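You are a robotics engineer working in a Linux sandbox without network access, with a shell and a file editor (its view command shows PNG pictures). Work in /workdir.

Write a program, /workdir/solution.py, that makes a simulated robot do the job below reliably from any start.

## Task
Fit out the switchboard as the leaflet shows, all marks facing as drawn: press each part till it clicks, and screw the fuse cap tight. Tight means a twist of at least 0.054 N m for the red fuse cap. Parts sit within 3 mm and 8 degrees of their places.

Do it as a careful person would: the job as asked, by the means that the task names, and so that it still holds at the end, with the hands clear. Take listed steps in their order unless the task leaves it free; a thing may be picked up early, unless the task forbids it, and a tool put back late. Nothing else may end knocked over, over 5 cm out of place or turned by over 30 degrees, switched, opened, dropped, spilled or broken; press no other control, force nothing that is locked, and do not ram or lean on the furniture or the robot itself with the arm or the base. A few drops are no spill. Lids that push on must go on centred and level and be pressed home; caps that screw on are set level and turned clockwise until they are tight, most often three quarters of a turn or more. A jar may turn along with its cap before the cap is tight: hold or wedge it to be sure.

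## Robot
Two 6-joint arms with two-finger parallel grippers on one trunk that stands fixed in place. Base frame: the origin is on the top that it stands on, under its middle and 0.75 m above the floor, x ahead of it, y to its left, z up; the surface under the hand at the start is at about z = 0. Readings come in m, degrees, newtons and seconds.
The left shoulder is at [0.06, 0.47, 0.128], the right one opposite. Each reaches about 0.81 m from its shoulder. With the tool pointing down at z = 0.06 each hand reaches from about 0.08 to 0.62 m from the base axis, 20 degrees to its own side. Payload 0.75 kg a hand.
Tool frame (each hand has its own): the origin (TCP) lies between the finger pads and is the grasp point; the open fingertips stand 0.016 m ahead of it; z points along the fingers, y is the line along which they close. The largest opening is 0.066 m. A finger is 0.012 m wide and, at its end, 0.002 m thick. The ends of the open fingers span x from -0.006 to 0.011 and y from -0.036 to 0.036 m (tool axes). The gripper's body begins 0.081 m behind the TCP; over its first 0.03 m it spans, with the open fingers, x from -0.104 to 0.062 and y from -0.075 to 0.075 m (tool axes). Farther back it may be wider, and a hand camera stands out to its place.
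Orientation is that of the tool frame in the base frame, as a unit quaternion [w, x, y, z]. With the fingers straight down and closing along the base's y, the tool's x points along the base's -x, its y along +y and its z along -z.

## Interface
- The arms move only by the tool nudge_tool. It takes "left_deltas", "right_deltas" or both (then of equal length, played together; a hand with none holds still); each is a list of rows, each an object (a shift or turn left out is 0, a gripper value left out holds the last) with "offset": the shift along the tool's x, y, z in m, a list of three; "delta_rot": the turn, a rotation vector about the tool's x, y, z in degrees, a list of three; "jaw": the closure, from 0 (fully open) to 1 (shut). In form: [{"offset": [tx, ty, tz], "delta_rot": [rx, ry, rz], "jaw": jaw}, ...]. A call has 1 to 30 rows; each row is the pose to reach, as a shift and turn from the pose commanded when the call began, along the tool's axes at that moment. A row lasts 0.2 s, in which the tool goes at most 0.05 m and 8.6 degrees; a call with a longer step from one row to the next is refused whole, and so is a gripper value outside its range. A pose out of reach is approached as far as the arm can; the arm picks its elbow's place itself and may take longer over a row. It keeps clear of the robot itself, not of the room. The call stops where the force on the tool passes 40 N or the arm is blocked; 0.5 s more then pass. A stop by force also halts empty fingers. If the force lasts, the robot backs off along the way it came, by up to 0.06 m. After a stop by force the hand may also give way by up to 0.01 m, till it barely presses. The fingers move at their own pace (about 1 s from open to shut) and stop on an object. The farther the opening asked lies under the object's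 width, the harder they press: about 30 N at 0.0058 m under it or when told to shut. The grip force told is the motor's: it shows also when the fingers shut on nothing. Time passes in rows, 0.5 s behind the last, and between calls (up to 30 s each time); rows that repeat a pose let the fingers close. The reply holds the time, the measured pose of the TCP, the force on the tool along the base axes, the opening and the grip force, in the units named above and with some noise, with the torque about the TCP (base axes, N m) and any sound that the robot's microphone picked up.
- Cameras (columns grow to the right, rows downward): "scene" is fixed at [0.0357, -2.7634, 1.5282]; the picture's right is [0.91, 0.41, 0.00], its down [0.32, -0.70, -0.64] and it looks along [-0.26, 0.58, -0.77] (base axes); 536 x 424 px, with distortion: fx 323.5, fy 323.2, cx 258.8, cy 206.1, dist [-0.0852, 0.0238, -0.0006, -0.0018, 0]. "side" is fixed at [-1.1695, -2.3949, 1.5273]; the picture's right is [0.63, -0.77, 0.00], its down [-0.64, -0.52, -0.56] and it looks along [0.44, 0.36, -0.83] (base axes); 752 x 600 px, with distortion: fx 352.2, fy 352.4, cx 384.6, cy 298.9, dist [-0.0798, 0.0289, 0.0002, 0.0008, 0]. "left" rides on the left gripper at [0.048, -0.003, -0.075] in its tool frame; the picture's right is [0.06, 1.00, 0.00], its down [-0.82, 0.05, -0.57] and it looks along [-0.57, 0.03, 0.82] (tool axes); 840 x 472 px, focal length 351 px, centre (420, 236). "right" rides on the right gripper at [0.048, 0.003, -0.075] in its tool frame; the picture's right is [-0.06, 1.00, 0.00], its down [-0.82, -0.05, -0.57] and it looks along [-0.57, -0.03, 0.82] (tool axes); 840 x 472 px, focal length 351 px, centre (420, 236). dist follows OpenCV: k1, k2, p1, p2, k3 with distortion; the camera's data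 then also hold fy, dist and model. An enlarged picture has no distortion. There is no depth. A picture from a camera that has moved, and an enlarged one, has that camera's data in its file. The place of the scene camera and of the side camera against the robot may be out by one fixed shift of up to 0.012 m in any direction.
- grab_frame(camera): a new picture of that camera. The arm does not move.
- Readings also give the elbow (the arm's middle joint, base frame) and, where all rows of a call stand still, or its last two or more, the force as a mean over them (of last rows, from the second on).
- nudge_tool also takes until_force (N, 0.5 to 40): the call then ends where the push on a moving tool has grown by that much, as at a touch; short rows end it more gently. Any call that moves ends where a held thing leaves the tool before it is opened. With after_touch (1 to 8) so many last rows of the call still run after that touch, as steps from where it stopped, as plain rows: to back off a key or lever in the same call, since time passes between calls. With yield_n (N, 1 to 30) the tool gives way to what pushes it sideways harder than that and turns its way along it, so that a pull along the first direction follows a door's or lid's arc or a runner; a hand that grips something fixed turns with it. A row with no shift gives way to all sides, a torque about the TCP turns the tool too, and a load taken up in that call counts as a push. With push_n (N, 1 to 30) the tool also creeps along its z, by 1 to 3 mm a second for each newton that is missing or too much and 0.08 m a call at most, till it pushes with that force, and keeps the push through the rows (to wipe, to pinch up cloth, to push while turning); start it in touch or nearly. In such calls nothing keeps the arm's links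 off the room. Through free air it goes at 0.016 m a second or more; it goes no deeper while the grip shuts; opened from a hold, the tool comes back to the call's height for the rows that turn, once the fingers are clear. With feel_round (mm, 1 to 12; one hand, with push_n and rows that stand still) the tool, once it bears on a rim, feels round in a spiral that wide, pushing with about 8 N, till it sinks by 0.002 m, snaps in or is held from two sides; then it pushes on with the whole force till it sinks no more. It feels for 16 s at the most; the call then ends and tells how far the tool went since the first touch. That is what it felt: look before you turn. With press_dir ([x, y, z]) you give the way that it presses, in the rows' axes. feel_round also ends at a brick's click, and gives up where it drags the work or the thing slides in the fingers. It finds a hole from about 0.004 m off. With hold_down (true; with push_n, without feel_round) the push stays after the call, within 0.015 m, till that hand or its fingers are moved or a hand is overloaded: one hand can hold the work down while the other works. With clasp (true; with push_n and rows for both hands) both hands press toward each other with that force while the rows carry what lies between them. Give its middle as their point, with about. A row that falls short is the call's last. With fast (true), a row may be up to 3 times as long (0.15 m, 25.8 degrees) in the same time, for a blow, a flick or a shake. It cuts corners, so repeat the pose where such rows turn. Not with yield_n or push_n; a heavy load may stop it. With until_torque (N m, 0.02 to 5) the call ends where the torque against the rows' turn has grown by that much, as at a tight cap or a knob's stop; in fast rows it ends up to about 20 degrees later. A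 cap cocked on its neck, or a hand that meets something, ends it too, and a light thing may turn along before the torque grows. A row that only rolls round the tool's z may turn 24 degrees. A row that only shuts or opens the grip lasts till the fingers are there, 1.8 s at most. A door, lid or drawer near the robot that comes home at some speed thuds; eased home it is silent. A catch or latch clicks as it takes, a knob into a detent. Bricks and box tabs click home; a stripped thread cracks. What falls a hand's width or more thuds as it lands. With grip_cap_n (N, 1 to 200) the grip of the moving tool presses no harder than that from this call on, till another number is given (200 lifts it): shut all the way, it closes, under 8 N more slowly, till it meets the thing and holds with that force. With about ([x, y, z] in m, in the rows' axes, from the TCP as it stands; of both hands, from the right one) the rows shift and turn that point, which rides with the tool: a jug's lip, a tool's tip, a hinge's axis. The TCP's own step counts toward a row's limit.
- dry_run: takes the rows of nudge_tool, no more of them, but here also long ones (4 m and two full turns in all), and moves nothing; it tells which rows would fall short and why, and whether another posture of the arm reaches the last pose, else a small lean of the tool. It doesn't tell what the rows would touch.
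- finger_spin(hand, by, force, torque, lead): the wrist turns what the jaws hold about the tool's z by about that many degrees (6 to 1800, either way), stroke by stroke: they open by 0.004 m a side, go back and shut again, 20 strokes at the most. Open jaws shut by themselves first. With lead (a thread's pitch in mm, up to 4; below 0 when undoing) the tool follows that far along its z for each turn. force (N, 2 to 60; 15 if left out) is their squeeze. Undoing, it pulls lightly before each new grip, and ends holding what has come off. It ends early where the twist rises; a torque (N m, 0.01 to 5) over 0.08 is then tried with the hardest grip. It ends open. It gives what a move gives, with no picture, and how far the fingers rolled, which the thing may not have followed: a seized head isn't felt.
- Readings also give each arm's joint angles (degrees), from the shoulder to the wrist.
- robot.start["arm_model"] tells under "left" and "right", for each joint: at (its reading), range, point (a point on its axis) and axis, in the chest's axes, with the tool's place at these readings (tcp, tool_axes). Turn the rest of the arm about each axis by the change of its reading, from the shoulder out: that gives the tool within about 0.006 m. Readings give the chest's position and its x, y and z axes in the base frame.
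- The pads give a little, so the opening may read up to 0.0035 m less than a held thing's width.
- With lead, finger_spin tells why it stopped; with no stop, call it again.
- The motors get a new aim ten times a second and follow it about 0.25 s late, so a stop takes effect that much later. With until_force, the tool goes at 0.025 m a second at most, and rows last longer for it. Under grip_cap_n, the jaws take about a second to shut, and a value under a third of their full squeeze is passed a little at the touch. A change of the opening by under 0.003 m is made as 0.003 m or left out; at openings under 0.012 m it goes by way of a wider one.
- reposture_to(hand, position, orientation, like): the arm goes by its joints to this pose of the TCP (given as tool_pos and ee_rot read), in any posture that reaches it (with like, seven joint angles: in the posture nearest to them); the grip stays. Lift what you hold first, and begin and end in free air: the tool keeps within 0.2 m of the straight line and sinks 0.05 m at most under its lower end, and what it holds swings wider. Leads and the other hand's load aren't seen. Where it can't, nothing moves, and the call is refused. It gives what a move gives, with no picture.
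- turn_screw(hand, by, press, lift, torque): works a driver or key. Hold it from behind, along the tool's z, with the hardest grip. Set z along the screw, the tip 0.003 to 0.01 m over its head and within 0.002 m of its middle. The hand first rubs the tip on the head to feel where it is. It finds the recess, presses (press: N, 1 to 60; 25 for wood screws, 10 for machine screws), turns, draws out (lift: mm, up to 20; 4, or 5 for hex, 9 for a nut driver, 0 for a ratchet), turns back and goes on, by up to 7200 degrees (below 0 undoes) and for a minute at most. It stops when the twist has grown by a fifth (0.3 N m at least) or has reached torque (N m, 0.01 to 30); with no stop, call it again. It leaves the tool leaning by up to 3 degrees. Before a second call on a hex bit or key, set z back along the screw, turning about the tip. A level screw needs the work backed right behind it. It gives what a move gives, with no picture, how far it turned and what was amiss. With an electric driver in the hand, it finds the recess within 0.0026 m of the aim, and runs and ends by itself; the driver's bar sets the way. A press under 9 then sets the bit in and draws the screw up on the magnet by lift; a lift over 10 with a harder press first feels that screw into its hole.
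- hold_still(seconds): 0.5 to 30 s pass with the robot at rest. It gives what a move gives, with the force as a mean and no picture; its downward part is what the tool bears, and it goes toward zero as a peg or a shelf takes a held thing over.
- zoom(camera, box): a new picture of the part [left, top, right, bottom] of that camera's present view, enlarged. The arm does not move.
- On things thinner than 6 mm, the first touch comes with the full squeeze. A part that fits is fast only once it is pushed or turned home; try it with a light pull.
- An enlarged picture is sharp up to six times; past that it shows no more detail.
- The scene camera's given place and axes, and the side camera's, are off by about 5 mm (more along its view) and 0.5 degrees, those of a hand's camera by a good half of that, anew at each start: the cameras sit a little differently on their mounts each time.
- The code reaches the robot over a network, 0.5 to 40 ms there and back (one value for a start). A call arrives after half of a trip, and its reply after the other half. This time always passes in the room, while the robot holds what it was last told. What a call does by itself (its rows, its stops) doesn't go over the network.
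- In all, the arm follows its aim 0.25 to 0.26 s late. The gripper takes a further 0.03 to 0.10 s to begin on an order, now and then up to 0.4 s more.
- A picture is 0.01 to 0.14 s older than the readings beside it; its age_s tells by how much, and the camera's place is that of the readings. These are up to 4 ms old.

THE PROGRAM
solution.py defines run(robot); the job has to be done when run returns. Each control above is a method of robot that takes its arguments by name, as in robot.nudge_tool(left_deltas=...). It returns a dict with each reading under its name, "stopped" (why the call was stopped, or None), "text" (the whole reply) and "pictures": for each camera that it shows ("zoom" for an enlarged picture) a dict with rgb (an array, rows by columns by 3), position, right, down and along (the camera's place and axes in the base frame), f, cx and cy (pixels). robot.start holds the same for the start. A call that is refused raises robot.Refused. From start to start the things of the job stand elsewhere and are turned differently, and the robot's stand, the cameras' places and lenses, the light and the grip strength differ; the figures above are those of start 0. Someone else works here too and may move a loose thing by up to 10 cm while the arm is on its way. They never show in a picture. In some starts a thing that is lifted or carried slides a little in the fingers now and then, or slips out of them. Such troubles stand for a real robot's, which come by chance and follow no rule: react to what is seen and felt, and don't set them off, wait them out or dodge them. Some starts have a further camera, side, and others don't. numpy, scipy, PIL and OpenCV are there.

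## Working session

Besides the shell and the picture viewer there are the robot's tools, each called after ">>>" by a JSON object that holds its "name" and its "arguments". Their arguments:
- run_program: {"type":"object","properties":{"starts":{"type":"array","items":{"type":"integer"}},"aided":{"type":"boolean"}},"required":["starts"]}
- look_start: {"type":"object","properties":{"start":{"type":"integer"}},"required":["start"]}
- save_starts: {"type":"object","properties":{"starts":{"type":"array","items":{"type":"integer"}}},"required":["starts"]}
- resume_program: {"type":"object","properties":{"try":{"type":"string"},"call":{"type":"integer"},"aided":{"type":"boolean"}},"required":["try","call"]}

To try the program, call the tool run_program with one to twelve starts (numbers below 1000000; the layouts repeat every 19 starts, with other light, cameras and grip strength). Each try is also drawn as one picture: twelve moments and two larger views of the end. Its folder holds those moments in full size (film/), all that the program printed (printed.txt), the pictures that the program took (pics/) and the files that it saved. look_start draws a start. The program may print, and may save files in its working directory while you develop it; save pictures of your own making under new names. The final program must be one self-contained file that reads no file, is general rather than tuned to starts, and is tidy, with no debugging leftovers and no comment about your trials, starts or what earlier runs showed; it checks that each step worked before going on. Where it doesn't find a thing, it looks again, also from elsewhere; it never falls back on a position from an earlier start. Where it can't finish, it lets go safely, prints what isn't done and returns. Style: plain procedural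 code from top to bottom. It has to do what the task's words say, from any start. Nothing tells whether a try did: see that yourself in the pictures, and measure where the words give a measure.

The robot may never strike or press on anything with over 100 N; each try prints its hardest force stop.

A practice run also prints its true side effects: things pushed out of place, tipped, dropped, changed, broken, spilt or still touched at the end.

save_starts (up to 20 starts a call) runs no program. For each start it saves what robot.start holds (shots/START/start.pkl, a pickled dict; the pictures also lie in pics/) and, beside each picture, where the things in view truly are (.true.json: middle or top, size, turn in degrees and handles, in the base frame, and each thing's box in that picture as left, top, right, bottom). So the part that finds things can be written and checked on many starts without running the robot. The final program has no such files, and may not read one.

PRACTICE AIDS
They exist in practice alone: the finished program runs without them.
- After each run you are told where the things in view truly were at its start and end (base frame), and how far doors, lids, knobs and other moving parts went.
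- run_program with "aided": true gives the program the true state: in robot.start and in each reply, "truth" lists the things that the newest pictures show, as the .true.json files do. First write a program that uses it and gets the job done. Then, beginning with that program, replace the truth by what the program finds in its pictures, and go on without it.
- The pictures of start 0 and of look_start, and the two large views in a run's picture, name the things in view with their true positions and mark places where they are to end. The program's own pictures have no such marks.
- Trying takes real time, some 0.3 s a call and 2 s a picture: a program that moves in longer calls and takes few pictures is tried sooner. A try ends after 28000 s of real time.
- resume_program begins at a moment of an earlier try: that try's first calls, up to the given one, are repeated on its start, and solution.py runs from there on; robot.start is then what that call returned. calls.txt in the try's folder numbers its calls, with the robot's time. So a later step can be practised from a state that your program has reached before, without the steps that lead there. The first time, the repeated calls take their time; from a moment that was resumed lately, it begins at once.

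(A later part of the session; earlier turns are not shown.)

```bash
cd /workdir && cat src/8* dev/log.py mk.sh dev/hist.py dev/show.py dev/ins.py
```

```text
# ---------------------------------------------------------------- taking and setting down

def set_jaws(arm, width):
    nudge(arm, [np.eye(4)], width)


def gap_to(arm, T):
    return difference(tool_pose(arm), T)[:3]


def review(part, arm, slack):
    """Measures a loose part anew. Tells how far its outline lies from where it was thought to, or None."""
    if part.name == "cover":
        view = photograph(arm)
        seen = locate_cover([view], part)
    else:
        view = photograph(arm, middle_of(part), 90)
        seen = recognise(view, middle_of(part), 12, part)
    note_seen("review", middle_of(part), view, seen)
    if not convincing(seen, slack + 0.05):
        return None
    steps = difference(seen.pose @ GRIPS[family_of(part)].turns, part.pose)
    vars(part).update(vars(seen))
    return length(steps * [1, 1, 1, 0.4, 0.4, 0.4]).min()


def approach(part, goal, slack):
    """Brings a hand before a part and makes sure that it still lies there. Gives the move, or None."""
    for look in range(5):
        move = plan_move(part, goal)
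        note("plan", part.name, *([move.arm.name, move.width, move.opening, move.final] if move else ["NONE"]))
        if not move:
            job.failures.append(shift(*middle_of(part)))
            return None
        before = part.pose @ move.grasp @ shift(z=-STANDOFF)
        if not travel(move.arm, joints_for(move.arm, before), OPEN):
            job.failures.append(part.pose @ move.grasp)
            return None
        change = review(part, move.arm, slack)
        if change is None:
            search_near(middle_of(part), slack + 0.05)
            return None
        if change < 3 + look:
            break
    if length(difference(part.pose, move.origin)) > 3:
        move = plan_move(part, goal)
        before = move and part.pose @ move.grasp @ shift(z=-STANDOFF)
        if not move or not travel(move.arm, joints_for(move.arm, before), OPEN):
            return None
    return move


def pick_up(part, move, slack):
    """Grips a part and lifts it. Where the fingers meet something or miss it, looks over the spot anew."""
    arm, T = move.arm, part.pose @ move.grasp
    move_straight(arm, T @ shift(z=-25), width=move.opening)
    move_straight(arm, T, 50)
    settle(arm, T, 1.0)
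    note("at grasp", gap_to(arm, T), arm.force)
    if length(gap_to(arm, T)) < 4:
        set_jaws(arm, 0)
        note("gripped", arm.width, job.last[arm.name + "_finger_force"])
    if not -4.5 < arm.width - move.width < 3:
        note("   !! grasp failed")
        job.failures.append(T)
        set_jaws(arm, move.opening)
        back_off(arm, T @ shift(z=-STANDOFF))
        search_near(middle_of(part), slack + 0.05)
        return False
    arm.held, arm.grip, arm.in_hand = part, arm.width, inverse(tool_pose(arm)) @ part.pose
    arm.in_hand[1, 3] = inverse(move.grasp)[1, 3]
    move_straight(arm, shift(z=STANDOFF) @ tool_pose(arm))
    return True


def measure_held(arm):
    """Fits the part in the fingers, where it may have slid or pivoted. Tells whether it was found."""
    shape = KINDS[arm.held.name].shape
    wide = arm.held.name == "cover"
    view = photograph(arm) if wide else photograph(arm, apply(tool_pose(arm) @ arm.in_hand, shape.middle[None])[0], 75)
    view.pose = arm.mount
    reaches = (12, 6, 3) if wide else [r * scale_at(view, GRIP_POINT[:3, 3]) for r in (2, 1, 0.5, 0.3)]
    slips = [(x, 0, 0) for x in (-6, -3, 0, 3, 6)] + [(0, z, 0) for z in (-4, -2, 2, 4, 6, 9)] \
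        + [(0, 0, turn) for turn in (-30, -20, -10, 10, 20, 30)]
    fits = []
    for x, z, turn in slips:
        guess = GRIP_POINT @ shift(x, 0, z) @ rot(Y, turn) @ inverse(GRIP_POINT) @ arm.in_hand
        T = fit([view], shape, guess, reaches, (4, 1.5, 0.3, 2, 10, 3))[0]
        evidence, share = edge_evidence(view, shape, T)
        slip = difference(T @ inverse(arm.in_hand) @ GRIP_POINT, GRIP_POINT)
        fits.append((evidence - abs(slip) @ [1.2, 1.2, 0.5, 0.3, 0.2, 0.3], share, T))
    _, share, T = max(fits, key=lambda f: f[0])
    note("in hand", difference(T, arm.in_hand), share, view=view, shape=shape, T=T)
    if share > 0.35:
        arm.in_hand = T
    return share > 0.35


def workable(arm, T):
    return np.isfinite(working_cost(arm, T[None], round(arm.width), obstacles(), [4])[0][0])


def let_go(arm, opening):
    T = tool_pose(arm)
    arm.held.pose, arm.held = T @ arm.in_hand, None
    set_jaws(arm, opening)
    back_off(arm, T @ shift(z=-STANDOFF))


def set_down(move, place):
    """Lays the held part down at a pose, or as near to it as the part's seat in the fingers allows."""
    arm, part = move.arm, move.arm.held
    there = travel(arm, joints_for(arm, shift(z=30) @ place @ move.grasp))
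    if not holds(arm):
        return
    measure_held(arm)
    T = place @ inverse(arm.in_hand)
    if not there or not workable(arm, T):
        corners = apply(tool_pose(arm) @ arm.in_hand, KINDS[part.name].shape.corners)
        T = shift(z=-distance_to(obstacles(), corners, far=150.0)) @ tool_pose(arm)
    move_straight(arm, T, 50)
    settle(arm, T, 1.2)
    note("set down", gap_to(arm, T), arm.force, arm.width)
    if holds(arm):
        let_go(arm, move.width + PLAY)


def look_for_dropped(arm, slack):
    """Where a part has slipped out of the fingers, looks for it under the hand."""
    if arm.held:
        note("   !! dropped", arm.held.name, tool_pose(arm)[:3, 3])
        forget([arm.held])
        arm.held, spot = None, (tool_pose(arm) @ GRIP_POINT)[:3, 3]
        back_off(arm, shift(z=30) @ tool_pose(arm))
        search_near(spot, slack + 0.05)


# ---------------------------------------------------------------- fitting parts

LINK_TOP = make_shape([disc(5.8, 0, 10, "white"), disc(6, 10, 16, "metal", fillet=0.2)])


def locate_case(arm):
    """Follows the case, which has some play between its cleats."""
    built = [(np.eye(4), CASE_SHAPE)] + [(p.seat, KINDS[p.name].shape) for p in job.parts if p.seat is not None]
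    shape = make_shape([prism(s.outline, s.z0, s.z1, s.paint, T @ s.pose, s.fillet, s.smooth)
                        for T, piece in built for s in piece.solids if s.z1 >= 0], 4)
    view = photograph(arm)
    v, u, _ = render(view, KINDS[arm.held.name].shape, tool_pose(arm) @ arm.in_hand)
    view.free[v, u] = 0
    view.free = cv2.erode(view.free, np.ones((7, 7)))
    fits = [fit([view], shape, job.case, reaches, (3, 3, 0.3, 0.1, 0.1, 1)) for reaches in ((6, 3, 2), (24, 12, 6, 3, 2))]
    T, share, _ = max(fits, key=lambda f: f[1])
    note("case", difference(T, CASE), share, view=view, shape=shape, T=T)
    if share > 0.3:
        job.case = shift(*T[:2, 3], CASE_TOP) @ rot(Z, difference(T, CASE)[5])
        for part in job.parts:
            if part.seat is not None:
                part.pose = job.case @ part.seat


def press(arm, force, seconds, **options):
    """Pushes straight down with a force."""
    down = tool_pose(arm)[:3, :3].T @ -UP
    nudge(arm, [np.eye(4)] * round(5 * seconds), push_n=force, press_dir=down.tolist(), **options)
    arm.command = None


def lower_in(move, high, low, aim, blocked):
    """Lines the held part up over its seat and lowers it, feeling for the way where it lands on a rim.

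    The numbers are heights over the seat: to measure at, to line up at, to aim at, and that of the rim.
    Gives the pose of the tool with the part seated, or None."""
    arm = move.arm
    for attempt in range(4):
        if not travel(arm, joints_for(arm, shift(z=high) @ job.case @ move.seat @ inverse(arm.in_hand))) \
                or not measure_held(arm):
            return None
        locate_case(arm)
        T = job.case @ move.seat @ inverse(arm.in_hand)
        if not workable(arm, shift(z=low) @ T):
            return None
        move_straight(arm, shift(z=low) @ T, 45)
        settle(arm, shift(z=low) @ T, 0.6)
        note("hover", gap_to(arm, shift(z=low) @ T), arm.force, arm.q)
        if holds(arm) and length(gap_to(arm, shift(z=low) @ T)) < 3:
            move_straight(arm, shift(z=aim) @ T, 25)
            note("down", gap_to(arm, T), arm.force)
            if holds(arm) and gap_to(arm, T)[2] > blocked:
                press(arm, 8, 1, feel_round=3)
                note("   !! felt", gap_to(arm, T), arm.force)
        if not holds(arm):
            return None
        if gap_to(arm, T)[2] < blocked:
            return T
        back_off(arm, shift(z=high) @ T)
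    return None


def mark_fitted(part, seat):
    part.seat, part.pose = seat, job.case @ seat
    return True


def press_with_tips(move, part, top, spread):
    """Presses a part that was let go home with the ends of the fingers. Tells whether it sits."""
    arm, clicks, closing = move.arm, job.clicks, move.grasp[:3, 1]
    tips = np.eye(4)
    tips[:3, :3] = np.c_[np.cross(UP, closing), closing, -UP]
    T = job.case @ move.seat @ shift(z=top) @ tips @ shift(-3, 0, -16.5)
    for attempt in range(3):
        move_straight(arm, shift(z=22) @ T, width=spread)
        settle(arm, shift(z=22) @ T, 1.0)
        move_straight(arm, shift(z=3) @ T, 25)
        note("tips", gap_to(arm, T), arm.force)
        if gap_to(arm, T)[2] > 7.5:
            press(arm, 6, 1, feel_round=2)
        if gap_to(arm, T)[2] < 7.5:
            press(arm, 30, 3)
        height = gap_to(arm, T)[2]
        note("pressed", gap_to(arm, T), arm.force)
        back_off(arm, shift(z=35) @ T)
        if job.clicks > clicks:
            return mark_fitted(part, move.seat)
    part.pose = shift(z=height) @ job.case @ move.seat
    return height < 2.5 and mark_fitted(part, move.seat)


def click_in(move, heights, top, spread):
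    """Sets a part in and presses it till it clicks: in the grip first, then with the ends of the fingers."""
    arm, part, clicks = move.arm, move.arm.held, job.clicks
    T = lower_in(move, *heights)
    if T is None:
        return False
    for force in (20, 28):
        if job.clicks == clicks:
            press(arm, force, 2.4)
            note("pushed", force, gap_to(arm, T), arm.force, job.clicks - clicks)
    let_go(arm, move.width + 8)
    return mark_fitted(part, move.seat) if job.clicks > clicks else press_with_tips(move, part, top, spread)


def fit_module(move):
    return click_in(move, (42, 21.5, 6, 14), 12, 39)


def fit_knob(move):
    return click_in(move, (32, 12, 3, 7.5), 16, 14)


def fit_cover(move):
    """The fingers have no room down between the modules, so the cover drops its last bit."""
    part = move.arm.held
    if lower_in(move, 18, 6.5, -2, 0.5) is None:
        return False
    let_go(move.arm, move.width + 6)
    move.seat = shift(z=-COVER_DROP) @ move.seat
    return press_with_tips(move, part, 8, 8)


def fit_link(move):
    arm, part = move.arm, move.arm.held
    T = lower_in(move, 36, 19, 4, 11)
    if T is None:
        return False
    press(arm, 5, 2)
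    note("pushed", gap_to(arm, T), arm.force)
    let_go(arm, move.width + 8)
    upright = job.case @ shift(*move.seat[:3, 3])
    view = photograph(arm, upright[:3, 3], 70)
    seen, share, _ = fit([view], LINK_TOP, upright, (12, 6, 3), (1, 1, 2, 3, 3, 1))
    note("link", difference(seen, upright), share, view=view, shape=LINK_TOP, T=seen)
    return share > 0.3 and length(difference(seen, upright)[:3]) < 4 and mark_fitted(part, move.seat)


def fit_cap(move):
    """Sets the cap on its neck and turns it, stroke by stroke, till it has twice stopped the wrist."""
    arm, part = move.arm, move.arm.held
    T = lower_in(move, 38, 23, -1, 2.5)
    if T is None:
        return False
    press(arm, 5, 1.6)
    note("pushed", gap_to(arm, T), arm.force)
    start, roll = tool_pose(arm), arm.q[5]
    axis = shift(*(start @ arm.in_hand)[:2, 3])

    def rolling(end):
        return joints_for(arm, axis @ rot(Z, roll - np.linspace(arm.q[5], end, 30)) @ inverse(axis) @ start)

    stops = 0
    for stroke in range(12):
        if arm.q[5] > 125:
            path = rolling(-150)
            set_jaws(arm, 32)
            follow(arm, path)
            settle(arm, tool_pose(arm, path[-1]))
            set_jaws(arm, 0)
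        before = arm.q[5]
        follow(arm, rolling(150), until_torque=0.15)
        stops = (stops + 1 if arm.q[5] - before < 45 else 1) if "torque" in job.stop else 0
        note("turned", arm.q[5] - before, stops, job.last[arm.name + "_moment"], arm.force, arm.width, tool_pose(arm)[2, 3])
        if stops == 2 or not holds(arm):
            break
    let_go(arm, 32)
    return stops == 2 and mark_fitted(part, shift(z=-2.5) @ move.seat)


# ---------------------------------------------------------------- the job

COVER_DROP = 10.0
FITTINGS = {"narrow": fit_module, "wide": fit_module, "cover": fit_cover, "link": fit_link, "cap": fit_cap,
            "knob": fit_knob}
FAR_ROW = ["white switch"] * 6 + ["regulator"]
NEAR_ROW = ["lamp", "fuse holder", "blank", "bell push", "charging port", "red switch", "outlet"]
STEPS = [(name, shift(ROW_X, y)) for name, y in zip(FAR_ROW, SLOT_Y)] \
    + [(name, shift(-ROW_X, y)) for name, y in zip(NEAR_ROW, SLOT_Y)] \
    + [("cover", shift(z=COVER_DROP)), ("fuse link", shift(-ROW_X, SLOT_Y[1], 19)),
       ("fuse cap", shift(-ROW_X, SLOT_Y[1], 15)), ("knob", shift(ROW_X, SLOT_Y[6], 12))]


def take_stock():
    """Searches the bench, at least twice over, until there is a part for every step."""
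    wanted = [KINDS[name].family for name, _ in STEPS]
    for sweep in range(4):
        search_bench(0.07 * sweep)
        found = [family_of(part) for part in job.parts]
        checkpoint("sweep %d: %d parts" % (sweep, len(found)))
        if sweep and all(found.count(family) >= wanted.count(family) for family in wanted):
            return


def choose(name):
    """The loose part that is likeliest to be the named one and easiest to take, or None."""
    def cost(part):
        failures = sum(length(T[:3, 3] - middle_of(part)) < 25 for T in job.failures)
        return part.doubts[name] + 10 * failures + 0.01 * angle_between(part.pose[:3, 2], UP) - 0.001 * part.pose[1, 3]

    return min((part for part in loose_parts() if name in part.doubts), key=cost, default=None)


def find(name, slack):
    """Chooses a part, searching the bench anew while none looks like the named one."""
    for sweep in range(3):
        part = choose(name)
        if part and part.doubts[name] < 60 * (1 + 20 * slack):
            return part
        if sweep:
            forget(loose_parts())
        note("   !! searching bench for", name)
        search_bench(slack + 0.07 * (sweep + 1))
    return choose(name)


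def make_room(part, slack):
    """Sets aside the nearest neighbour of a part that can't be reached."""
    for other in parts_near(middle_of(part), 80)[1:]:
        move = other.name not in ("cover", "fuse link") and approach(other, rest_poses(other)[0], slack)
        if move and pick_up(other, move, slack):
            set_down(move, move.target)
            look_for_dropped(move.arm, slack)
            return
    search_near(middle_of(part), slack + 0.05)


def install(name, seat):
    """Finds a part, turns it over as need be, and fits it. Tells whether it sits."""
    checkpoint("==== " + name)
    for attempt in range(14):
        slack = 0.015 * attempt
        part = find(name, slack)
        if not part:
            return False
        move = approach(part, job.case @ seat, slack)
        if not move:
            if choose(name) is part and not plan_move(part, job.case @ seat):
                make_room(part, slack)
            continue
        if part.name != name and move.final:
            part.doubts = {part.name: 0}
        if part.name != name and choose(name) is not part or not pick_up(part, move, slack):
            continue
        move.seat = inverse(job.case) @ move.target
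        if move.final and holds(move.arm) and FITTINGS[family_of(part)](move):
            return True
        if holds(move.arm):
            set_down(move, move.origin if move.final else move.target)
        look_for_dropped(move.arm, slack)
    return False


def run(robot):
    job.robot, job.case, job.parts, job.failures, job.clicks, job.searches = robot, CASE, [], [], 0, 0
    job.arms = [make_arm("left", 1), make_arm("right", -1)]
    job.supports = [box((-230, 230), (-600, 420), (0, 36))]  # stands in for the parts until they are found
    done = 0
    if all(calibrate(arm) for arm in job.arms):
        job.supports = []
        take_stock()
        while done < len(STEPS) and install(*STEPS[done]):
            done += 1
    for arm in job.arms:
        travel(arm, HOME, OPEN)
    left = [name for name, _ in STEPS[done:]]
    print("Not done: " + ", ".join(left) if left else "All parts are fitted and the fuse cap is tight.")


import pickle, time, re, traceback
np.set_printoptions(precision=1, suppress=True, linewidth=200)
LOG, NOTES = [], []
_make_view, _run = make_view, run
def snap(arm): return dict(name=arm.name, q=arm.q.copy(), width=arm.width, cal=arm.calibration.copy(), nominal=arm.nominal_mount)
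def log_reply(control, kw, r):
    job.time = r['time_s']; job.last = r; job.calls = getattr(job, 'calls', 0) + 1
    LOG.append(('act', control, kw, {k: v for k, v in r.items() if k not in ('pictures', 'text')}))
    extra = [l for l in r['text'].split('\n') if not re.match(r'(left|right)[_ ]|time_s|chest|heard: snap$', l)]
    if r['stopped'] or extra: note('   !!', control, str(r['stopped'])[:110], str([l for l in extra if not l.startswith(('stop', 'the call'))])[:140])
def make_view(arm, picture):
    v = _make_view(arm, picture); v.index = len(LOG); job.calls = getattr(job, 'calls', 0) + 1
    LOG.append(('view', snap(arm), {k: (cv2.imencode('.jpg', x[:, :, ::-1], [1, 93])[1] if k == 'rgb' else x) for k, x in picture.items()}, getattr(job, 'tag', None), getattr(job, 'time', 0)))
    return v
def note(*words, view=None, shape=None, T=None):
    text = ' '.join('%.2f' % w if isinstance(w, float) else str(w) for w in words)
    NOTES.append('%d %.0f %s%s' % (getattr(job, 'calls', 0), getattr(job, 'time', 0), text, ' #%d' % view.index if view else ''))
    if view: LOG.append(('drawn', view.index, text, edge_pixels(view, shape, T)[1] if shape else np.zeros((0, 2)), pixels_of(view, apply(T, shape.middle[None]))[0] if shape else None))
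def note_seen(word, point, view, part):
    if not part: return note(word, 'nothing', point, view=view)
    note(word, part.name, middle_of(part), 't%.0f' % angle_between(part.pose[:3, 2], UP), 'd%.1f' % length((middle_of(part) - point)[:2]), part.share, sorted(round(d) for d in part.doubts.values())[1:2], view=view, shape=KINDS[part.name].shape, T=part.pose)
def save_log():
    pickle.dump(LOG, open('log.pkl', 'wb')); open('notes.txt', 'w').write('\n'.join(NOTES) + '\n')
def checkpoint(label=''):
    note('checkpoint', label)
    pickle.dump({k: v for k, v in vars(job).items() if k not in ('robot', 'last')}, open('state_%d.pkl' % job.calls, 'wb'))
def restore(robot, path):
    vars(job).update(pickle.load(open(path, 'rb'))); job.robot = robot; job.last = robot.start
def run(robot):
    try: _run(robot)
    except Exception: note('   !! CRASH', traceback.format_exc()); raise
    finally: save_log()
#!/bin/bash
# mk.sh dev [extra files]  -> logging build;  mk.sh final -> clean build
cd /workdir
if [ "$1" = final ]; then cat src/[1-8]*.py | grep -vE '^\s*(note|note_seen|checkpoint|log_reply)\(' > solution.py
else shift; cat src/[1-8]*.py dev/log.py "$@" > solution.py; fi
python3 -m pyflakes solution.py 2>/dev/null; python3 -c "import ast;ast.parse(open('solution.py').read())"; wc -l solution.py
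# usage: hist.py run first last  -> commanded vs reached, per call
exec(open('/workdir/dev/lab.py').read())
L=load(sys.argv[1]+'*');a,b=int(sys.argv[2]),int(sys.argv[3]);n=0;cmd={};np.set_printoptions(precision=1)
for e in L:
    if e[0] not in('act','view'): continue
    n+=1
    if e[0]=='view':
        if a<=n<=b: print(n,'view',L.index(e) if 0 else '')
        continue
    k=e[2]
    for arm in job.arms:
        read_arm(arm,e[3]);h=arm.name;mine=False
        if e[1]=='reposture_to' and k['hand']==h:
            w,x,y,z=k['orientation'];cmd[h]=shift(*np.multiply(k['position'],1000));cmd[h][:3,:3]=Rotation.from_quat([x,y,z,w]).as_matrix();mine=True
        if h+'_deltas' in k:
            r=k[h+'_deltas'][-1];cmd[h]=cmd[h]@moved(np.eye(4),np.r_[np.multiply(r['offset'],1000),r['delta_rot']]);mine=True
        if k.get('hand')==h: mine=True
        if mine and a<=n<=b:
            q=solve_links(arm,cmd[h]);print(n,e[3]['time_s'],e[1][:5],h[0],len(k.get(h+'_deltas',[])),'at',(tool_pose(arm)@GRIP_POINT)[:3,3],'q',arm.q.round(),'lag',(q+sag(arm,q)-arm.q),'F',np.round(e[3][h+'_ft_force']),'w',round(arm.width,1),{x:y for x,y in k.items() if 'deltas' not in x and x not in('hand','position','orientation')} or '',e[3]['stopped'] or '')
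# usage: show.py run index... | show.py run pattern  -> v/a.jpg
import sys, pickle, glob, re, cv2, numpy as np
L = pickle.load(open(glob.glob(f'/workdir/runs/{sys.argv[1]}*/log.pkl')[0], 'rb'))
args = sys.argv[2:]; full = 'full' in args; args = [a for a in args if a != 'full']; raw = 'raw' in args; args = [a for a in args if a != 'raw']
D = {e[1]: e for e in L if e[0] == 'drawn'}
idx = [int(a) for a in args] if args[0].isdigit() else [i for i, e in D.items() if re.search(args[0], e[2])][int(args[1]) if len(args) > 1 else 0:][:int(args[2]) if len(args) > 2 else 24]
ims = []
for i in idx:
    im = cv2.imdecode(L[i][2]['rgb'], 1); e = D.get(i)
    if e and not raw:
        for x, y in e[3]:
            if abs(x) < 5000 and abs(y) < 5000: cv2.circle(im, (int(x * 16), int(y * 16)), 16, (0, 255, 0), -1, cv2.LINE_AA, 4)
    h, w = im.shape[:2]
    if not full:
        c = int(np.clip(e[4][0] if e and e[4] is not None else w / 2, h / 2, w - h / 2)); im = im[:, c - h // 2:c - h // 2 + h]; s = 260 if len(idx) > 8 else 380; im = cv2.resize(im, (s, s), interpolation=cv2.INTER_AREA)
    else: im = cv2.resize(im, (630, 354) if len(idx) < 5 else (480, 270), interpolation=cv2.INTER_AREA)
    im = np.ascontiguousarray(im[::-1, ::-1])
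    for col, t in (((0, 0, 0), 3), ((0, 255, 255), 1)): cv2.putText(im, f'{i} ' + (e[2][:34] if e else ''), (3, 13), 0, 0.42, col, t)
    ims.append(im)
cols = min(len(ims), (2 if len(idx) < 5 else 3) if full else (6 if len(idx) > 8 else 4))
while len(ims) % cols: ims.append(ims[0] * 0)
cv2.imwrite('/workdir/v/a.jpg', np.vstack([np.hstack(ims[i:i + cols]) for i in range(0, len(ims), cols)]), [1, 88])
# usage: ins.py run  -> table of insertions
import re,sys,glob,numpy as np
np.set_printoptions(precision=1,suppress=True,linewidth=200)
rows={}
for f in sorted(glob.glob(f'/workdir/runs/{sys.argv[1]}*/notes.txt')):
    for l in open(f):
        v=[np.array(x.replace(',',' ').split(),float) for x in re.findall(r'\[([-\d. ,e]+)\]',l)] if re.search(' (hover|down|pushed|in hand) ',l) else None
        if '====' in l: name=l.split('==== ')[1].strip();k=name if name in('cover','fuse link','fuse cap','knob') else 'module'
        elif ' hover ' in l: h=v;r=None
        elif ' down ' in l and 'set' not in l: r=[h[2][2],np.hypot(*h[0][:2]),h[0][2],np.hypot(*v[0][:2]),v[0][2],0];rows.setdefault(k,[]).append(r)
        elif re.search(' pushed \d\d ',l) and l.strip()[-1]!='0': r[5]=int(l.split()[3])
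print('elbow hover_xy hover_z down_xy down_z click')
for k,r in rows.items():
    r=np.array(r)
    if k=='module': print(k,len(r),'\n',np.percentile(r,[0,10,50,90,100],axis=0),dict(zip(*[x.tolist() for x in np.unique(r[:,5],return_counts=True)])))
    else: print(k,*r)
```

```bash
cd /workdir && ls runs | tail -8 && awk '$1>=600 && $1<=1060' runs/020_start45/notes.txt | grep -v ' clue ' | cut -c1-170 | head -150
```

```text
016_start3
017_start3
018_start3
019_start3
020_start38
020_start42
020_start45
020_start49
601 1121 review regulator [-170.3   50.2   19.7] t0 d0.5 0.80 [267] #698
606 1129 at grasp [ 0.4 -0.   0.2] [-0.3 -2.5 -1.4]
607 1131 gripped 43.70 33.10
610 1139 in hand [ 0.1  0.  -0.2 -0.1  0.  -0.1] 0.72 #708
611 1139 case [ 0.7 -0.9 -0.1 -0.1  0.1 -0.1] 0.56 #710
617 1147 hover [-0.3 -0.1 -0.6] [-0.9 -1.2 -1. ] [ 54.4  35.6  62.6  -3.1  80.8 -35.7]
618 1149 down [0.1 0.2 7.6] [0.2 0.4 0.2]
619 1152 pushed 20 [ 0.2  0.2 -0.4] [-5.5 -5.6 21.1] 1
623 1156 checkpoint ==== lamp
623 1156 plan lamp left 36.00 43.00 False
626 1169 review red switch [-119.8  -35.9   22.2] t84 d1.6 0.73 [0] #726
628 1173 at grasp [0.  0.5 0. ] [-0.7  0.8  0.3]
629 1174 gripped 35.00 33.20
632 1179 in hand [-2.3  0.   0.4 -0.2 -0.4  0.2] 0.88 #733
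634 1183 set down [ 0.4 -0.  -0.1] [ 1.1 -0.5 -1.8] 34.70
636 1186 plan red switch left 45.00 59.00 False
638 1192 review lamp [-170.2  201.4    9.7] t84 d2.4 0.72 [119] #740
641 1197 at grasp [-0.8 -0.3  0.1] [-0.2 -0.8 -0.1]
642 1199 gripped 43.70 33.10
645 1206 in hand [ 0.3  0.1  0.2 -0.5 -1.4 -0.1] 0.72 #748
647 1209 set down [-1.   0.2 -0.4] [ 0.3 -0.5 -0.3] 43.70
649 1212 plan lamp left 45.00 59.00 True
651 1215 review lamp [-171.5  140.3   15.2] t0 d0.5 0.59 [134] #755
654 1221 at grasp [-0.1 -0.  -0.5] [-0.2  1.   0. ]
655 1223 gripped 43.70 32.80
658 1229 in hand [-0.8  0.1  0.1  0.2 -0.3 -0.2] 0.67 #763
659 1229 case [ 0.2  0.4 -0.3  0.1  0.  -0.1] 0.63 #765
662 1233 hover [-0.4  0.3 -0. ] [-0.7  0.5  0. ] [-57.2  20.   87.7  -3.6  72.   31.6]
663 1236 down [ 0.3 -1.3  9.5] [ 1.  -0.7  3.3]
664 1238 pushed 20 [ 0.8 -1.2 -0.6] [-2.3  5.9 21.7] 1
668 1243 checkpoint ==== fuse holder
668 1243 plan fuse holder right 45.00 59.00 False
671 1255 review fuse holder [  67.2 -370.    23.2] t90 d1.7 0.88 [199] #778
673 1260 at grasp [-0.2  0.  -1.2] [-0.3  0.4 -1. ]
674 1261 gripped 43.70 33.00
677 1268 in hand [-0.4  0.  -0.3 -0.1  0.  -0.1] 0.72 #785
678 1270 set down [ 0.1 -0.2 -0.4] [ 0.8  0.6 -0.4] 43.70
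680 1273 plan fuse holder left 45.00 59.00 True
683 1282 review fuse holder [-170.   -70.    17.6] t0 d0.2 0.61 [10] #792
687 1289 at grasp [ 0.4 -0.3  0.8] [ 0.8 -3.1  0.9]
688 1291 gripped 43.70 33.00
691 1295 in hand [ 0.   0.1  0.  -0.2 -0.3 -0.2] 0.70 #801
692 1295 case [ 1.  -0.8  0.2 -0.1  0.1 -0.1] 0.55 #803
697 1302 hover [-0.2 -0.5 -0. ] [ 0.6 -0.6 -1.1] [-58.5  24.4  80.6  -4.2  74.9  30.5]
698 1304 down [-0.3 -0.2  9.5] [-1.5  1.5  2. ]
699 1307 pushed 20 [-0.1 -0.3 -1. ] [-3.5  8.5 22.8] 1
703 1312 checkpoint ==== blank
703 1312 plan blank right 45.00 59.00 False
705 1318 review blank [ 137.  -421.    22.3] t84 d0.3 0.74 [39] #817
710 1326 at grasp [0.2 0.3 0.1] [ 1.7 -0.4  0.4]
711 1328 gripped 43.70 32.90
715 1340 in hand [ 0.5  0.  -0.  -0.3 -0.2  0. ] 0.78 #828
717 1344 set down [-1.1 -0.2  1. ] [-0.4 -5.3 -0.7] 43.70
719 1347 plan blank left 45.00 59.00 True
722 1358 review blank [-171.4  139.2   14.4] t0 d0.7 0.62 [41] #836
724 1362 at grasp [ 0.3 -0.6 -1.2] [ 1.1 -2.7 -1.1]
725 1364 gripped 43.70 32.60
728 1369 in hand [-0.1  0.1  0.1 -0.1 -0.2 -0.2] 0.76 #843
729 1369 case [ 0.9 -0.7  0.1  0.   0.1 -0.1] 0.56 #845
734 1376 hover [-0.5 -0.2  0. ] [-0.1  0.7  0.2] [-59.8  28.3  74.5  -4.1  77.2  29.1]
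735 1378 down [-0.1 -0.6  9.5] [ 0.8 -1.2  4.9]
736 1380 pushed 20 [ 0.2 -0.7 -0.4] [-4.   7.  20.9] 1
740 1385 checkpoint ==== bell push
740 1385 plan bell push right 45.00 59.00 False
743 1393 review bell push [ -63.3 -420.4   22.9] t84 d0.3 0.63 [136] #860
745 1398 at grasp [0.7 0.  0.1] [ 3.7  0.9 -0.8]
746 1400 gripped 43.70 32.80
749 1407 in hand [ 0.3  0.   0.5 -0.1 -0.7  0.1] 0.66 #867
753 1413 set down [-0.5  1.   0.5] [-0.1  4.9  0.3] 43.70
755 1416 plan bell push left 45.00 59.00 True
758 1427 review bell push [-169.9  200.1   15.8] t0 d1.1 0.61 [275] #877
760 1432 at grasp [ 0.1 -0.7 -1.1] [ 1.2 -1.9 -1. ]
761 1433 gripped 43.70 33.10
764 1438 in hand [ 0.4 -0.1  0.1 -1.  -0.9 -0.5] 0.62 #884
765 1438 case [ 0.8 -0.9  0.2 -0.   0.1 -0.1] 0.56 #886
769 1444 hover [ 0.2 -0.3 -0.3] [-0.4 -0.5 -0.1] [-61.1  33.6  65.5  -4.1  81.8  28.5]
770 1446 down [ 0.1 -0.4 11.5] [-2.8  5.1  0.4]
771 1449 pushed 20 [ 0.3 -0.4  0.3] [-3.1  7.7 20.8] 1
775 1453 checkpoint ==== charging port
775 1453 plan charging port right 45.00 59.00 False
778 1462 review charging port [ 139.5 -272.1   22.1] t85 d0.8 0.65 [220] #900
781 1468 at grasp [-0.4 -0.1  0.3] [-2.1 -1.  -0.7]
782 1469 gripped 43.70 32.80
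785 1474 in hand [-0.6  0.  -0.2 -0.1 -0.1 -0. ] 0.69 #908
786 1476 set down [ 0.3 -0.5 -0.1] [ 0.8  0.1 -1.2] 43.70
788 1479 plan charging port right 45.00 59.00 False
790 1482 review charging port [ -96.6 -280.3   22.1] t84 d1.9 0.73 [412] #914
792 1487 at grasp [0.8 0.3 0.6] [ 0.5  1.1 -0.5]
793 1488 gripped 43.70 33.10
796 1496 in hand [ 0.  -0.  -0.2 -0.1 -0.2 -0.1] 0.74 #921
798 1499 set down [-0.3 -0.2  1.5] [-0.8 -9.3 -0.4] 43.70
800 1502 plan charging port left 45.00 59.00 True
803 1513 review charging port [-169.7  198.3   14.6] t0 d1.5 0.62 [426] #929
806 1519 at grasp [-0.1 -0.1 -0.5] [-0.4 -1.9 -0.7]
807 1521 gripped 43.70 32.80
810 1526 in hand [ 0.6  0.1  0.3 -0.3 -0.2 -0.1] 0.75 #937
811 1526 case [ 0.9 -1.1  0.2  0.   0.  -0. ] 0.53 #939
819 1536 hover [ 0.1 -0.3  2.6] [ 0.5 -1.2  0.7] [-62.3  37.4  58.1  -3.9  84.4  26.7]
820 1538 down [ 0.3 -0.2 10. ] [-1.9  7.  -2.3]
821 1541 pushed 20 [ 0.5 -0.4 -0.8] [-1.9  7.5 21.2] 1
825 1546 checkpoint ==== red switch
825 1546 plan red switch right 45.00 59.00 False
829 1561 review red switch [  10.2 -216.5   23. ] t84 d0.6 0.69 [284] #958
831 1566 at grasp [ 0.3 -0.3 -0.7] [ 0.1 -0.6 -1. ]
832 1568 gripped 43.70 32.40
836 1579 in hand [-0.1 -0.2 -0.6  0.   0.3 -0. ] 0.74 #966
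840 1584 set down [-0.8  0.3  0.8] [0.2 0.4 0.6] 43.70
842 1587 plan red switch left 45.00 59.00 True
845 1597 review white switch [-170.8  -68.9   16.5] t1 d0.9 0.64 [31] #976
845 1597    !! searching bench for red switch
879 1648    !! searching bench for red switch
913 1714 found cover [ 60.3 284.9  25.1] 0.63
915 1738 found knob [-122.8  314.1   20.1] t0 d2.2 0.66 [] #1047
917 1742 found fuse cap [-61.  367.9  21.8] t90 d1.0 0.51 [] #1050
921 1751 found outlet [145.1 -50.   27.1] t0 d2.2 0.79 [132] #1056
923 1756 found red switch [-170.6  -68.9   16.8] t0 d1.7 0.66 [218] #1059
925 1762 plan red switch left 45.00 59.00 True
928 1771 review white switch [-170.8  -68.9   16.7] t1 d0.2 0.64 [23] #1066
928 1771    !! searching bench for red switch
964 1841    !! searching bench for red switch
998 1886 found cover [ 60.5 285.1  25.5] 0.60
1000 1908 found knob [-123.1  313.5   19.9] t0 d2.7 0.56 [] #1140
1002 1914 found fuse cap [-61.6 367.2  21.7] t90 d0.9 0.41 [] #1143
1004 1919 found red switch [-170.8  -68.6   16.5] t1 d1.3 0.71 [218] #1146
1006 1925 found outlet [145.  -50.1  27. ] t0 d4.2 0.84 [140] #1149
1006 1925 plan red switch left 45.00 59.00 True
1008 1932 review white switch [-170.8  -68.9   16.7] t0 d0.3 0.64 [43] #1152
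1008 1932    !! searching bench for red switch
1046 2005    !! searching bench for red switch
```

```bash
cd /workdir && for s in 38 42 49; do echo "== $s"; sed -n '/==== fuse cap/,$p' runs/020_start$s/notes.txt | grep -v ' clue ' | cut -c1-190 | tail -42; done; cat dev/lab.py
```

```text
== 38
847 1584 checkpoint ==== fuse cap
847 1584 plan fuse cap left 20 34.00 False
849 1591 review fuse cap [-62.3 346.3  21.9] t90 d0.7 0.52 [] #966
851 1595 at grasp [-0.7 -0.5 -0.5] [-0.5 -0.1 -1.4]
852 1596 gripped 18.20 33.00
855 1602 in hand [-1.1 -0.2  0.5 -0.2 -2.   0.3] 0.78 #973
857 1606 set down [0.7 0.6 0.4] [ 0.3  0.6 -0.2] 18.20
859 1609 plan fuse cap left 20 34.00 True
861 1614 review fuse cap [-168.9  200.3   11.9] t0 d0.5 0.64 [] #980
866 1623 at grasp [-0.7  0.5 -0.4] [ 0.2  0.8 -0.2]
867 1624 gripped 18.10 33.10
870 1629 in hand [-0.2 -0.  -0.2 -0.6 -1.  -0.3] 0.82 #990
871 1629 case [ 0.9  0.3 -0.5 -0.   0.  -0.2] 0.54 #992
878 1638 hover [-0.2 -0.1  0.8] [-1.3  1.1  0.4] [-61.5  26.4  74.3   6.7  82.5   2.7]
879 1640 down [ 0.1 -0.2 -0.2] [ 0.8 -2.4  2.2]
880 1642 pushed [ 0.2 -0.2 -0.2] [ 0.3 -1.4  5.7]
882 1650 turned 146.24 0 [0.02, -0.02, 0.01] [-1.2  1.5 -2. ] 18.10 94.54
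890 1678 turned 298.68 0 [-0.07, -0.05, 0.1] [ 0.3 -1.6  1. ] 18.40 93.77
900 1706    !! nudge_tool stopped in row 11 (left hand): the torque grew by the amount asked; the commanded pose is now the measured one []
900 1706 turned 277.45 1 [-0.03, 0.0, -0.13] [-0.7 -0.8  0.1] 18.20 93.80
907 1722    !! nudge_tool stopped in row 4 (left hand): the torque grew by the amount asked; the commanded pose is now the measured one []
907 1722 turned 19.41 2 [0.08, 0.12, -0.13] [ 1.  -1.8  1.9] 17.90 95.07
911 1726 checkpoint ==== knob
911 1726 plan knob left 28 42.00 False
913 1731 review knob [-72.  404.3  21. ] t0 d0.2 0.66 [] #1035
916 1736 at grasp [0.4 0.3 1. ] [-1.2  1.5  0.6]
917 1738 gripped 26.20 32.80
920 1743 in hand [ 0.4 -0.4  0.   2.1  3.8 -0.6] 0.75 #1043
921 1745 set down [1.  0.5 0.1] [ 1.9  0.4 -0.1] 26.20
923 1748 plan knob right 28 42.00 True
926 1759 review knob [-169.4   49.2    7.9] t0 d1.4 0.66 [] #1050
932 1771 at grasp [-0.   0.6  0.8] [0.7 1.9 0.1]
933 1772 gripped 27.00 33.00
936 1777 in hand [-0.2  0.   1.5  0.7 -1.2 -1.2] 0.76 #1061
937 1777 case [ 1.2 -0.9 -0.7  0.  -0.  -0.1] 0.50 #1063
945 1788 hover [-0.4 -0.   0.2] [ 0.9  1.  -0.5] [52.8 35.5 61.2  0.5 82.4 11.6]
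946 1789 down [-0.7  0.5  3.7] [ 0.   1.2 -1.7]
947 1792 pushed 20 [-0.1  0.9 -0.7] [-3.9 -5.8 22.5] 0
948 1795 pushed 28 [ 1.   2.4 -6.2] [-5.5 -5.5 29.5] 1
== 42
846 1681 gripped 18.50 33.20
849 1689 in hand [-0.  -0.   2.1  0.3 -3.8 -0.2] 0.70 #968
850 1691 set down [ 0.6 -0.4 -0.8] [ 1.6 -0.8  1.1] 18.50
852 1694 plan fuse cap left 20 34.00 False
854 1699 review fuse cap [-168.7  200.4    9.7] t90 d1.1 0.55 [] #974
859 1710 at grasp [ 0.1  0.4 -1.2] [ 0.7 -2.4 -1.6]
860 1711 gripped 18.50 33.60
863 1718 in hand [-0.4  0.1  0.3 -0.2 -0.  -0.2] 0.85 #984
865 1721 set down [ 0.4 -0.7  0.8] [-0.1 -1.7 -0.5] 18.50
867 1724 plan fuse cap left 20 34.00 True
869 1730 review fuse cap [-169.7  139.6   11.9] t0 d0.4 0.58 [] #991
872 1738 at grasp [ 0.4 -0.5 -0.9] [ 0.2 -1.5 -1. ]
873 1739 gripped 18.50 32.80
876 1743 in hand [-0.5  0.1  0.  -0.3 -1.2 -0. ] 0.84 #999
877 1743 case [ 1.2 -0.  -0.2 -0.1  0.  -0.1] 0.47 #1001
881 1749 hover [0.  0.1 0.6] [ 0.5 -0.3 -0.2] [-59.6  24.3  76.9  -1.3  78.7  -0.7]
882 1751 down [-0.1  0.   0.2] [ 1.  -0.5  1.7]
883 1753 pushed [ 0.  -0.1  0.2] [-0.1  0.   6.7]
885 1763 turned 149.40 0 [0.09, 0.03, 0.03] [ 1.  -2.3  0.3] 18.50 94.78
894 1793 turned 298.89 0 [0.04, -0.03, 0.04] [ 0.9 -1.   0.7] 18.20 94.46
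907 1827    !! nudge_tool stopped in row 11 (left hand): the torque grew by the amount asked; the commanded pose is now the measured one []
907 1827 turned 276.34 1 [0.03, -0.05, -0.18] [ 0.3 -0.7  1.8] 18.00 94.77
914 1841    !! nudge_tool stopped in row 3 (left hand): the torque grew by the amount asked; the commanded pose is now the measured one []
914 1841 turned 2.70 2 [-0.02, -0.06, -0.16] [-0.8  1.   0.1] 18.50 94.99
918 1846 checkpoint ==== knob
918 1846 plan knob left 28 42.00 True
920 1851 review knob [-101.2  399.1   19.8] t0 d0.3 0.73 [] #1045
922 1855 at grasp [-0.1 -0.9 -0.6] [ 2.8 -1.9 -1.1]
923 1856 gripped 26.90 33.10
927 1865 in hand [-0.3 -0.   0.1  0.  -1.  -0.5] 0.79 #1053
928 1865 case [ 1.  -0.2 -0.3  0.   0.   0.1] 0.55 #1055
935 1875 hover [ 0.1  0.4 -0.6] [0.2 0.3 0. ] [-60.3  47.5  41.3   2.2  77.3 163.6]
936 1876 down [0.  0.6 7.3] [-4.5  9.3 -1.3]
937 1879 pushed 20 [ 3.1 -3.6  3.1] [-4.   7.5 19.3] 0
938 1882 pushed 28 [ 5.  -5.5 -3. ] [-4.5  7.9 29.7] 0
942 1888 tips [-6.7  7.7 25.5] [-4.2  4.7 -1.4]
943 1908    !! nudge_tool None ['the left tool went since the first touch: [-0.0011, 0.0024, -0.0003]']
944 1912 pressed [ -1.1  -2.1 -16.8] [-7.7  8.9 31.4]
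945 1913 tips [ -4.2   6.5 -14.1] [-4.4  7.9 -0.4]
946 1916 pressed [  2.6  -4.3 -16.9] [-6.5  7.8 32.6]
947 1918 tips [ -4.1   7.  -15.8] [-4.2  6.8  0.1]
948 1921 pressed [  2.4  -2.9 -16.8] [-6.4  8.8 31.3]
== 49
871 1684 review fuse cap [-214.7  126.7   12.5] t0 d0.8 0.66 [] #986
873 1688 at grasp [-0.2  0.8 -0.7] [0.4 0.2 0. ]
874 1689 gripped 17.90 33.00
877 1693 in hand [ 0.7  0.   0.1 -0.2 -0.7  0.3] 0.85 #993
878 1693 case [ 1.  -1.   0.  -0.1  0.  -0. ] 0.52 #995
883 1700 hover [-0.4 -0.   0.5] [-0.5  1.   0.2] [-51.6   9.2  99.5  -1.3  72.3  -5.1]
884 1702 down [0.2 0.  0.3] [ 0.4 -1.6  4.3]
885 1705 pushed [0.2 0.1 0.3] [ 0.8 -0.7  6. ]
887 1713 turned 153.75 0 [0.16, 0.06, 0.05] [ 1.3 -1.7  1.1] 17.90 95.10
897 1743 turned 298.69 0 [0.04, -0.01, 0.04] [-0.2  0.7  0.3] 18.20 94.09
905 1773    !! nudge_tool stopped in row 14 (left hand): the torque grew by the amount asked; the commanded pose is now the measured one []
905 1773 turned 292.45 1 [-0.03, -0.08, -0.2] [0.1 1.3 0.8] 17.90 94.28
917 1793    !! nudge_tool stopped in row 3 (left hand): the torque grew by the amount asked; the commanded pose is now the measured one []
917 1793 turned 4.24 2 [-0.04, 0.03, -0.14] [-0.8  1.3 -0.2] 17.90 95.34
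921 1798 checkpoint ==== knob
921 1798 plan knob left 28 42.00 True
923 1803 review knob [-129.2   87.    20.2] t0 d0.2 0.64 [] #1041
926 1809 at grasp [ 0.4 -0.  -0.4] [-0.4 -1.1 -0.7]
927 1810 gripped 26.40 33.00
930 1815 in hand [ 0.   0.   0.6 -0.2 -1.7  1.7] 0.78 #1049
931 1815 case [ 0.8 -0.7 -0.3  0.   0.1  0. ] 0.58 #1051
939 1825 hover [ 0.  -0.9 -1.9] [ 4.2 -5.  -1. ] [-53.8  40.8  52.7  -0.3  88.1  21.2]
940 1827 down [ 0.2 -0.6  6.6] [ 3.9 -5.3  6.4]
941 1830 pushed 20 [ 0.7 -3.6  2.8] [-1.8  1.8 20.5] 0
942 1831    !! nudge_tool stopped in row 5 (left hand): the force on the tool passed its limit at 40 N (the readings are from after the  []
942 1831 pushed 28 [ 0.8 -4.5 -3.1] [1.  0.3 1.8] 0
943 1832    !! nudge_tool None []
944 1833    !! nudge_tool None []
945 1834    !! reposture_to None []
946 1835    !! nudge_tool None []
947 1837    !! nudge_tool None []
948 1838    !! nudge_tool None []
949 1839    !! nudge_tool None []
950 1842    !! nudge_tool None []
950 1842 tips [ 0.7 -1.1  6.6] [ 2.8 -3.6  0.7]
951 1845    !! nudge_tool None []
951 1845 pressed [ 1.  -1.4  0.6] [-4.8  8.3 32.4]
952 1846    !! nudge_tool None []
953 1847    !! reposture_to None []
954 1849    !! nudge_tool None []
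955 1853    !! nudge_tool None []
956 1855    !! nudge_tool None []
import glob, pickle, time, sys
for f in sorted(glob.glob('/workdir/src/[1-8]*.py')): exec(compile(open(f).read(), f, 'exec'))
np.set_printoptions(precision=2, suppress=True, linewidth=200)
note = note_seen = checkpoint = log_reply = lambda *a, **k: None
job.failures, job.case, job.searches = [], CASE, 0
def fake_arm(s, cal=None):
    arm = Record(name=s['name'], side=1 if s['name'] == 'left' else -1, q=s['q'], width=s['width'], nominal_mount=s['nominal'], held=None, command=None, sights=[], focal=351.4, centre=np.array([419.5, 235.5]), size=np.array([840, 472]))
    arm.shoulder = np.array([60, 470 * arm.side, 128.0]); set_calibration(arm, s['cal'] if cal is None else cal); return arm
def load(run):
    L = pickle.load(open(glob.glob(f'/workdir/runs/{run}/log.pkl')[0], 'rb'))
    cal = {e[1]['name']: e[1] for e in L if e[0] == 'view'}
    job.arms = [fake_arm(cal[n]) for n in ('left', 'right') if n in cal]; job.parts = []; job.supports = []
    return L
def view_of(L, i, final=False):
    e = L[i]; p = dict(e[2]); p['rgb'] = cv2.imdecode(p['rgb'], 1)[:, :, ::-1].copy()
    arm = fake_arm(e[1], [a for a in job.arms if a.name == e[1]['name']][0].calibration if final else None)
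    v = make_view(arm, p); v.rgb = p['rgb']; v.tag = e[3]; v.arm = arm; v.index = i; return v
def views(L, pick=lambda tag: True):
    return [view_of(L, i) for i, e in enumerate(L) if e[0] == 'view' and pick(e[3])]
def bgr(v): return v.rgb[:, :, ::-1].copy()
def draw(v, shape, T, img=None, col=(0, 255, 0), r=12):
    img = bgr(v) if img is None else img
    for x, y in edge_pixels(v, shape, T)[1]:
        if abs(x) < 5000 and abs(y) < 5000: cv2.circle(img, (int(x * 16), int(y * 16)), r, col, -1, cv2.LINE_AA, 4)
    return img
def crop(v, img, point, span, size=256):
    u = pixels_of(v, point[None])[0]; d = apply(inverse(v.pose), point[None])[0, 2]; k = size / (span * v.focal / d)
    return cv2.warpAffine(img, np.array([[-k, 0, size / 2 + k * u[0]], [0, -k, size / 2 + k * u[1]]]), (size, size), flags=cv2.INTER_CUBIC)
def label(img, s):
    img = np.ascontiguousarray(img)
    for k, line in enumerate(str(s).split('\n')): cv2.putText(img, line, (3, 13 + 14 * k), 0, 0.45, (0, 0, 0), 3); cv2.putText(img, line, (3, 13 + 14 * k), 0, 0.45, (0, 255, 255), 1)
    return img
def mosaic(ims, cols, scale=1.0, out='/workdir/v/a.jpg'):
    ims = [cv2.resize(i, None, fx=scale, fy=scale, interpolation=cv2.INTER_AREA) for i in ims]
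    while len(ims) % cols: ims.append(ims[0] * 0)
    cv2.imwrite(out, np.vstack([np.hstack(ims[i:i + cols]) for i in range(0, len(ims), cols)]), [1, 90])
def ortho(v, z, x=(-330, 300), y=(-650, 520), res=1.0):
    gx, gy = np.meshgrid(np.arange(x[1], x[0], -res), np.arange(y[1], y[0], -res), indexing='ij')
    P = np.stack([gx, gy, gx * 0 + z], -1); uv = pixels_of(v, P)
    return sample(v.image, uv), is_free(v, uv), unit(v.pose[:3, 3] - P)[..., 2]
DATA = ['011_start%d' % s for s in (19, 22, 23, 27, 28, 29, 31, 32, 33, 35, 36)]
NAME={'white switch':'white switch','red switch':'red switch','orange pilot lamp':'lamp','green bell push':'bell push','grey blank':'blank','blue charging port':'charging port','black fuse holder':'fuse holder','three-pin outlet':'outlet','fan regulator':'regulator','blue regulator knob':'knob','red fuse cap':'fuse cap','ceramic fuse link':'fuse link','gold cover frame':'cover'}
```

```bash
cd /workdir && python3 dev/show.py 020_start45 976 726 1059 1066 958 740 792 755 raw && awk '$1>=1046' runs/020_start45/notes.txt | grep -v ' clue ' | cut -c1-170 | head -70
```

```text
1046 2005    !! searching bench for red switch
1081 2059 found cover [ 60.4 284.8  25.4] 0.62
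1083 2082 found knob [-123.8  313.8   20. ] t0 d2.9 0.68 [] #1230
1085 2086 found fuse cap [-61.9 367.5  21.7] t90 d0.5 0.51 [] #1233
1089 2094 found outlet [145.5 -50.8  26.9] t1 d3.7 0.75 [129] #1239
1099 2126 found red switch [-171.   -68.8   16.7] t1 d2.9 0.74 [257] #1253
1099 2126 plan red switch left 45.00 59.00 True
1101 2132 review red switch [-170.8  -68.9   16.6] t1 d0.2 0.63 [1] #1256
1103 2137 at grasp [ 0.4 -0.5 -0.2] [ 0.5  0.2 -0.6]
1104 2139 gripped 43.70 33.50
1107 2143 in hand [ 0.2 -0.1 -0.2 -0.5 -0.5 -0.2] 0.67 #1263
1108 2143 case [ 0.9 -1.1 -0.1  0.1  0.   0. ] 0.54 #1265
1111 2148 hover [-0.2 -0.1  1.1] [-3.8  6.7 -2.3] [-63.3  43.7  47.   -4.   89.6  25.5]
1112 2150 down [ 0.2 -0.1  8.2] [-1.5  3.3 -1.1]
1113 2153 pushed 20 [0.1 0.2 0.2] [-2.7  6.4 21.2] 1
1117 2157 checkpoint ==== outlet
1117 2157 plan outlet right 45 59.00 True
1120 2168 review outlet [144.8 -49.9  27.1] t0 d1.1 0.84 [132] #1278
1126 2177 at grasp [-0.9  0.1  0.4] [-6.1 -7.1 -1.5]
1127 2179 gripped 43.70 33.40
1130 2185 in hand [ 0.5 -0.   0.3 -0.4  0.5 -0.1] 0.74 #1289
1131 2185 case [ 0.2 -1.5 -0.4  0.   0.1 -0.1] 0.51 #1291
1134 2189 hover [ 0.4  0.1 -0. ] [-0.3 -0.5 -1.1] [ 64.2  34.2  65.6  -8.3  89.  -25.3]
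1135 2192 down [ 0.2 -0.2  7.6] [-1.4 -3.5 -1.3]
1136 2194 pushed 20 [ 0.5  0.3 -0.3] [-2.6 -4.6 21.2] 1
1140 2199 checkpoint ==== cover
1140 2199 plan cover left 32 46.00 True
1143 2207 review cover [ 60.9 285.1  29.9] t0 d0.6 0.66 [] #1304
1146 2212 at grasp [ 0.6 -0.6 -0.9] [ 1.7  0.4 -1.1]
1147 2213 gripped 30.80 33.40
1150 2218 in hand [-2.   0.2  0.2  0.1  0.5  0.2] 0.49 #1312
1151 2218 case [ 1.1 -0.8  0.1  0.   0.1  0. ] 0.56 #1314
1157 2226 hover [ 0.1 -0.2 -0.7] [ 1.9 -3.4 -1.6] [-57.9  38.6  57.3  -4.   83.3  30.7]
1158 2228 down [ 0.3 -0.7 -0.1] [-0.7  1.6 -1.2]
1166 2239 tips [0.2 0.3 5.1] [-1.2  1.   0.9]
1167 2243 pressed [ 0.8 -1.4 -1. ] [-5.2  9.7 30.8]
1170 2246 checkpoint ==== fuse link
1170 2246    !! searching bench for fuse link
1204 2291    !! searching bench for fuse link
1240 2376 found knob [-123.4  314.4   20.1] t0 d12.0 0.68 [] #1404
1242 2380 found fuse cap [-60.8 367.6  21.8] t90 d1.2 0.58 [] #1407
1246 2389    !! searching bench for fuse link
1282 2456 found knob [-123.7  313.5   19.9] t0 d3.0 0.66 [] #1450
1284 2460 found fuse cap [-61.5 366.9  21.7] t90 d1.8 0.47 [] #1453
```

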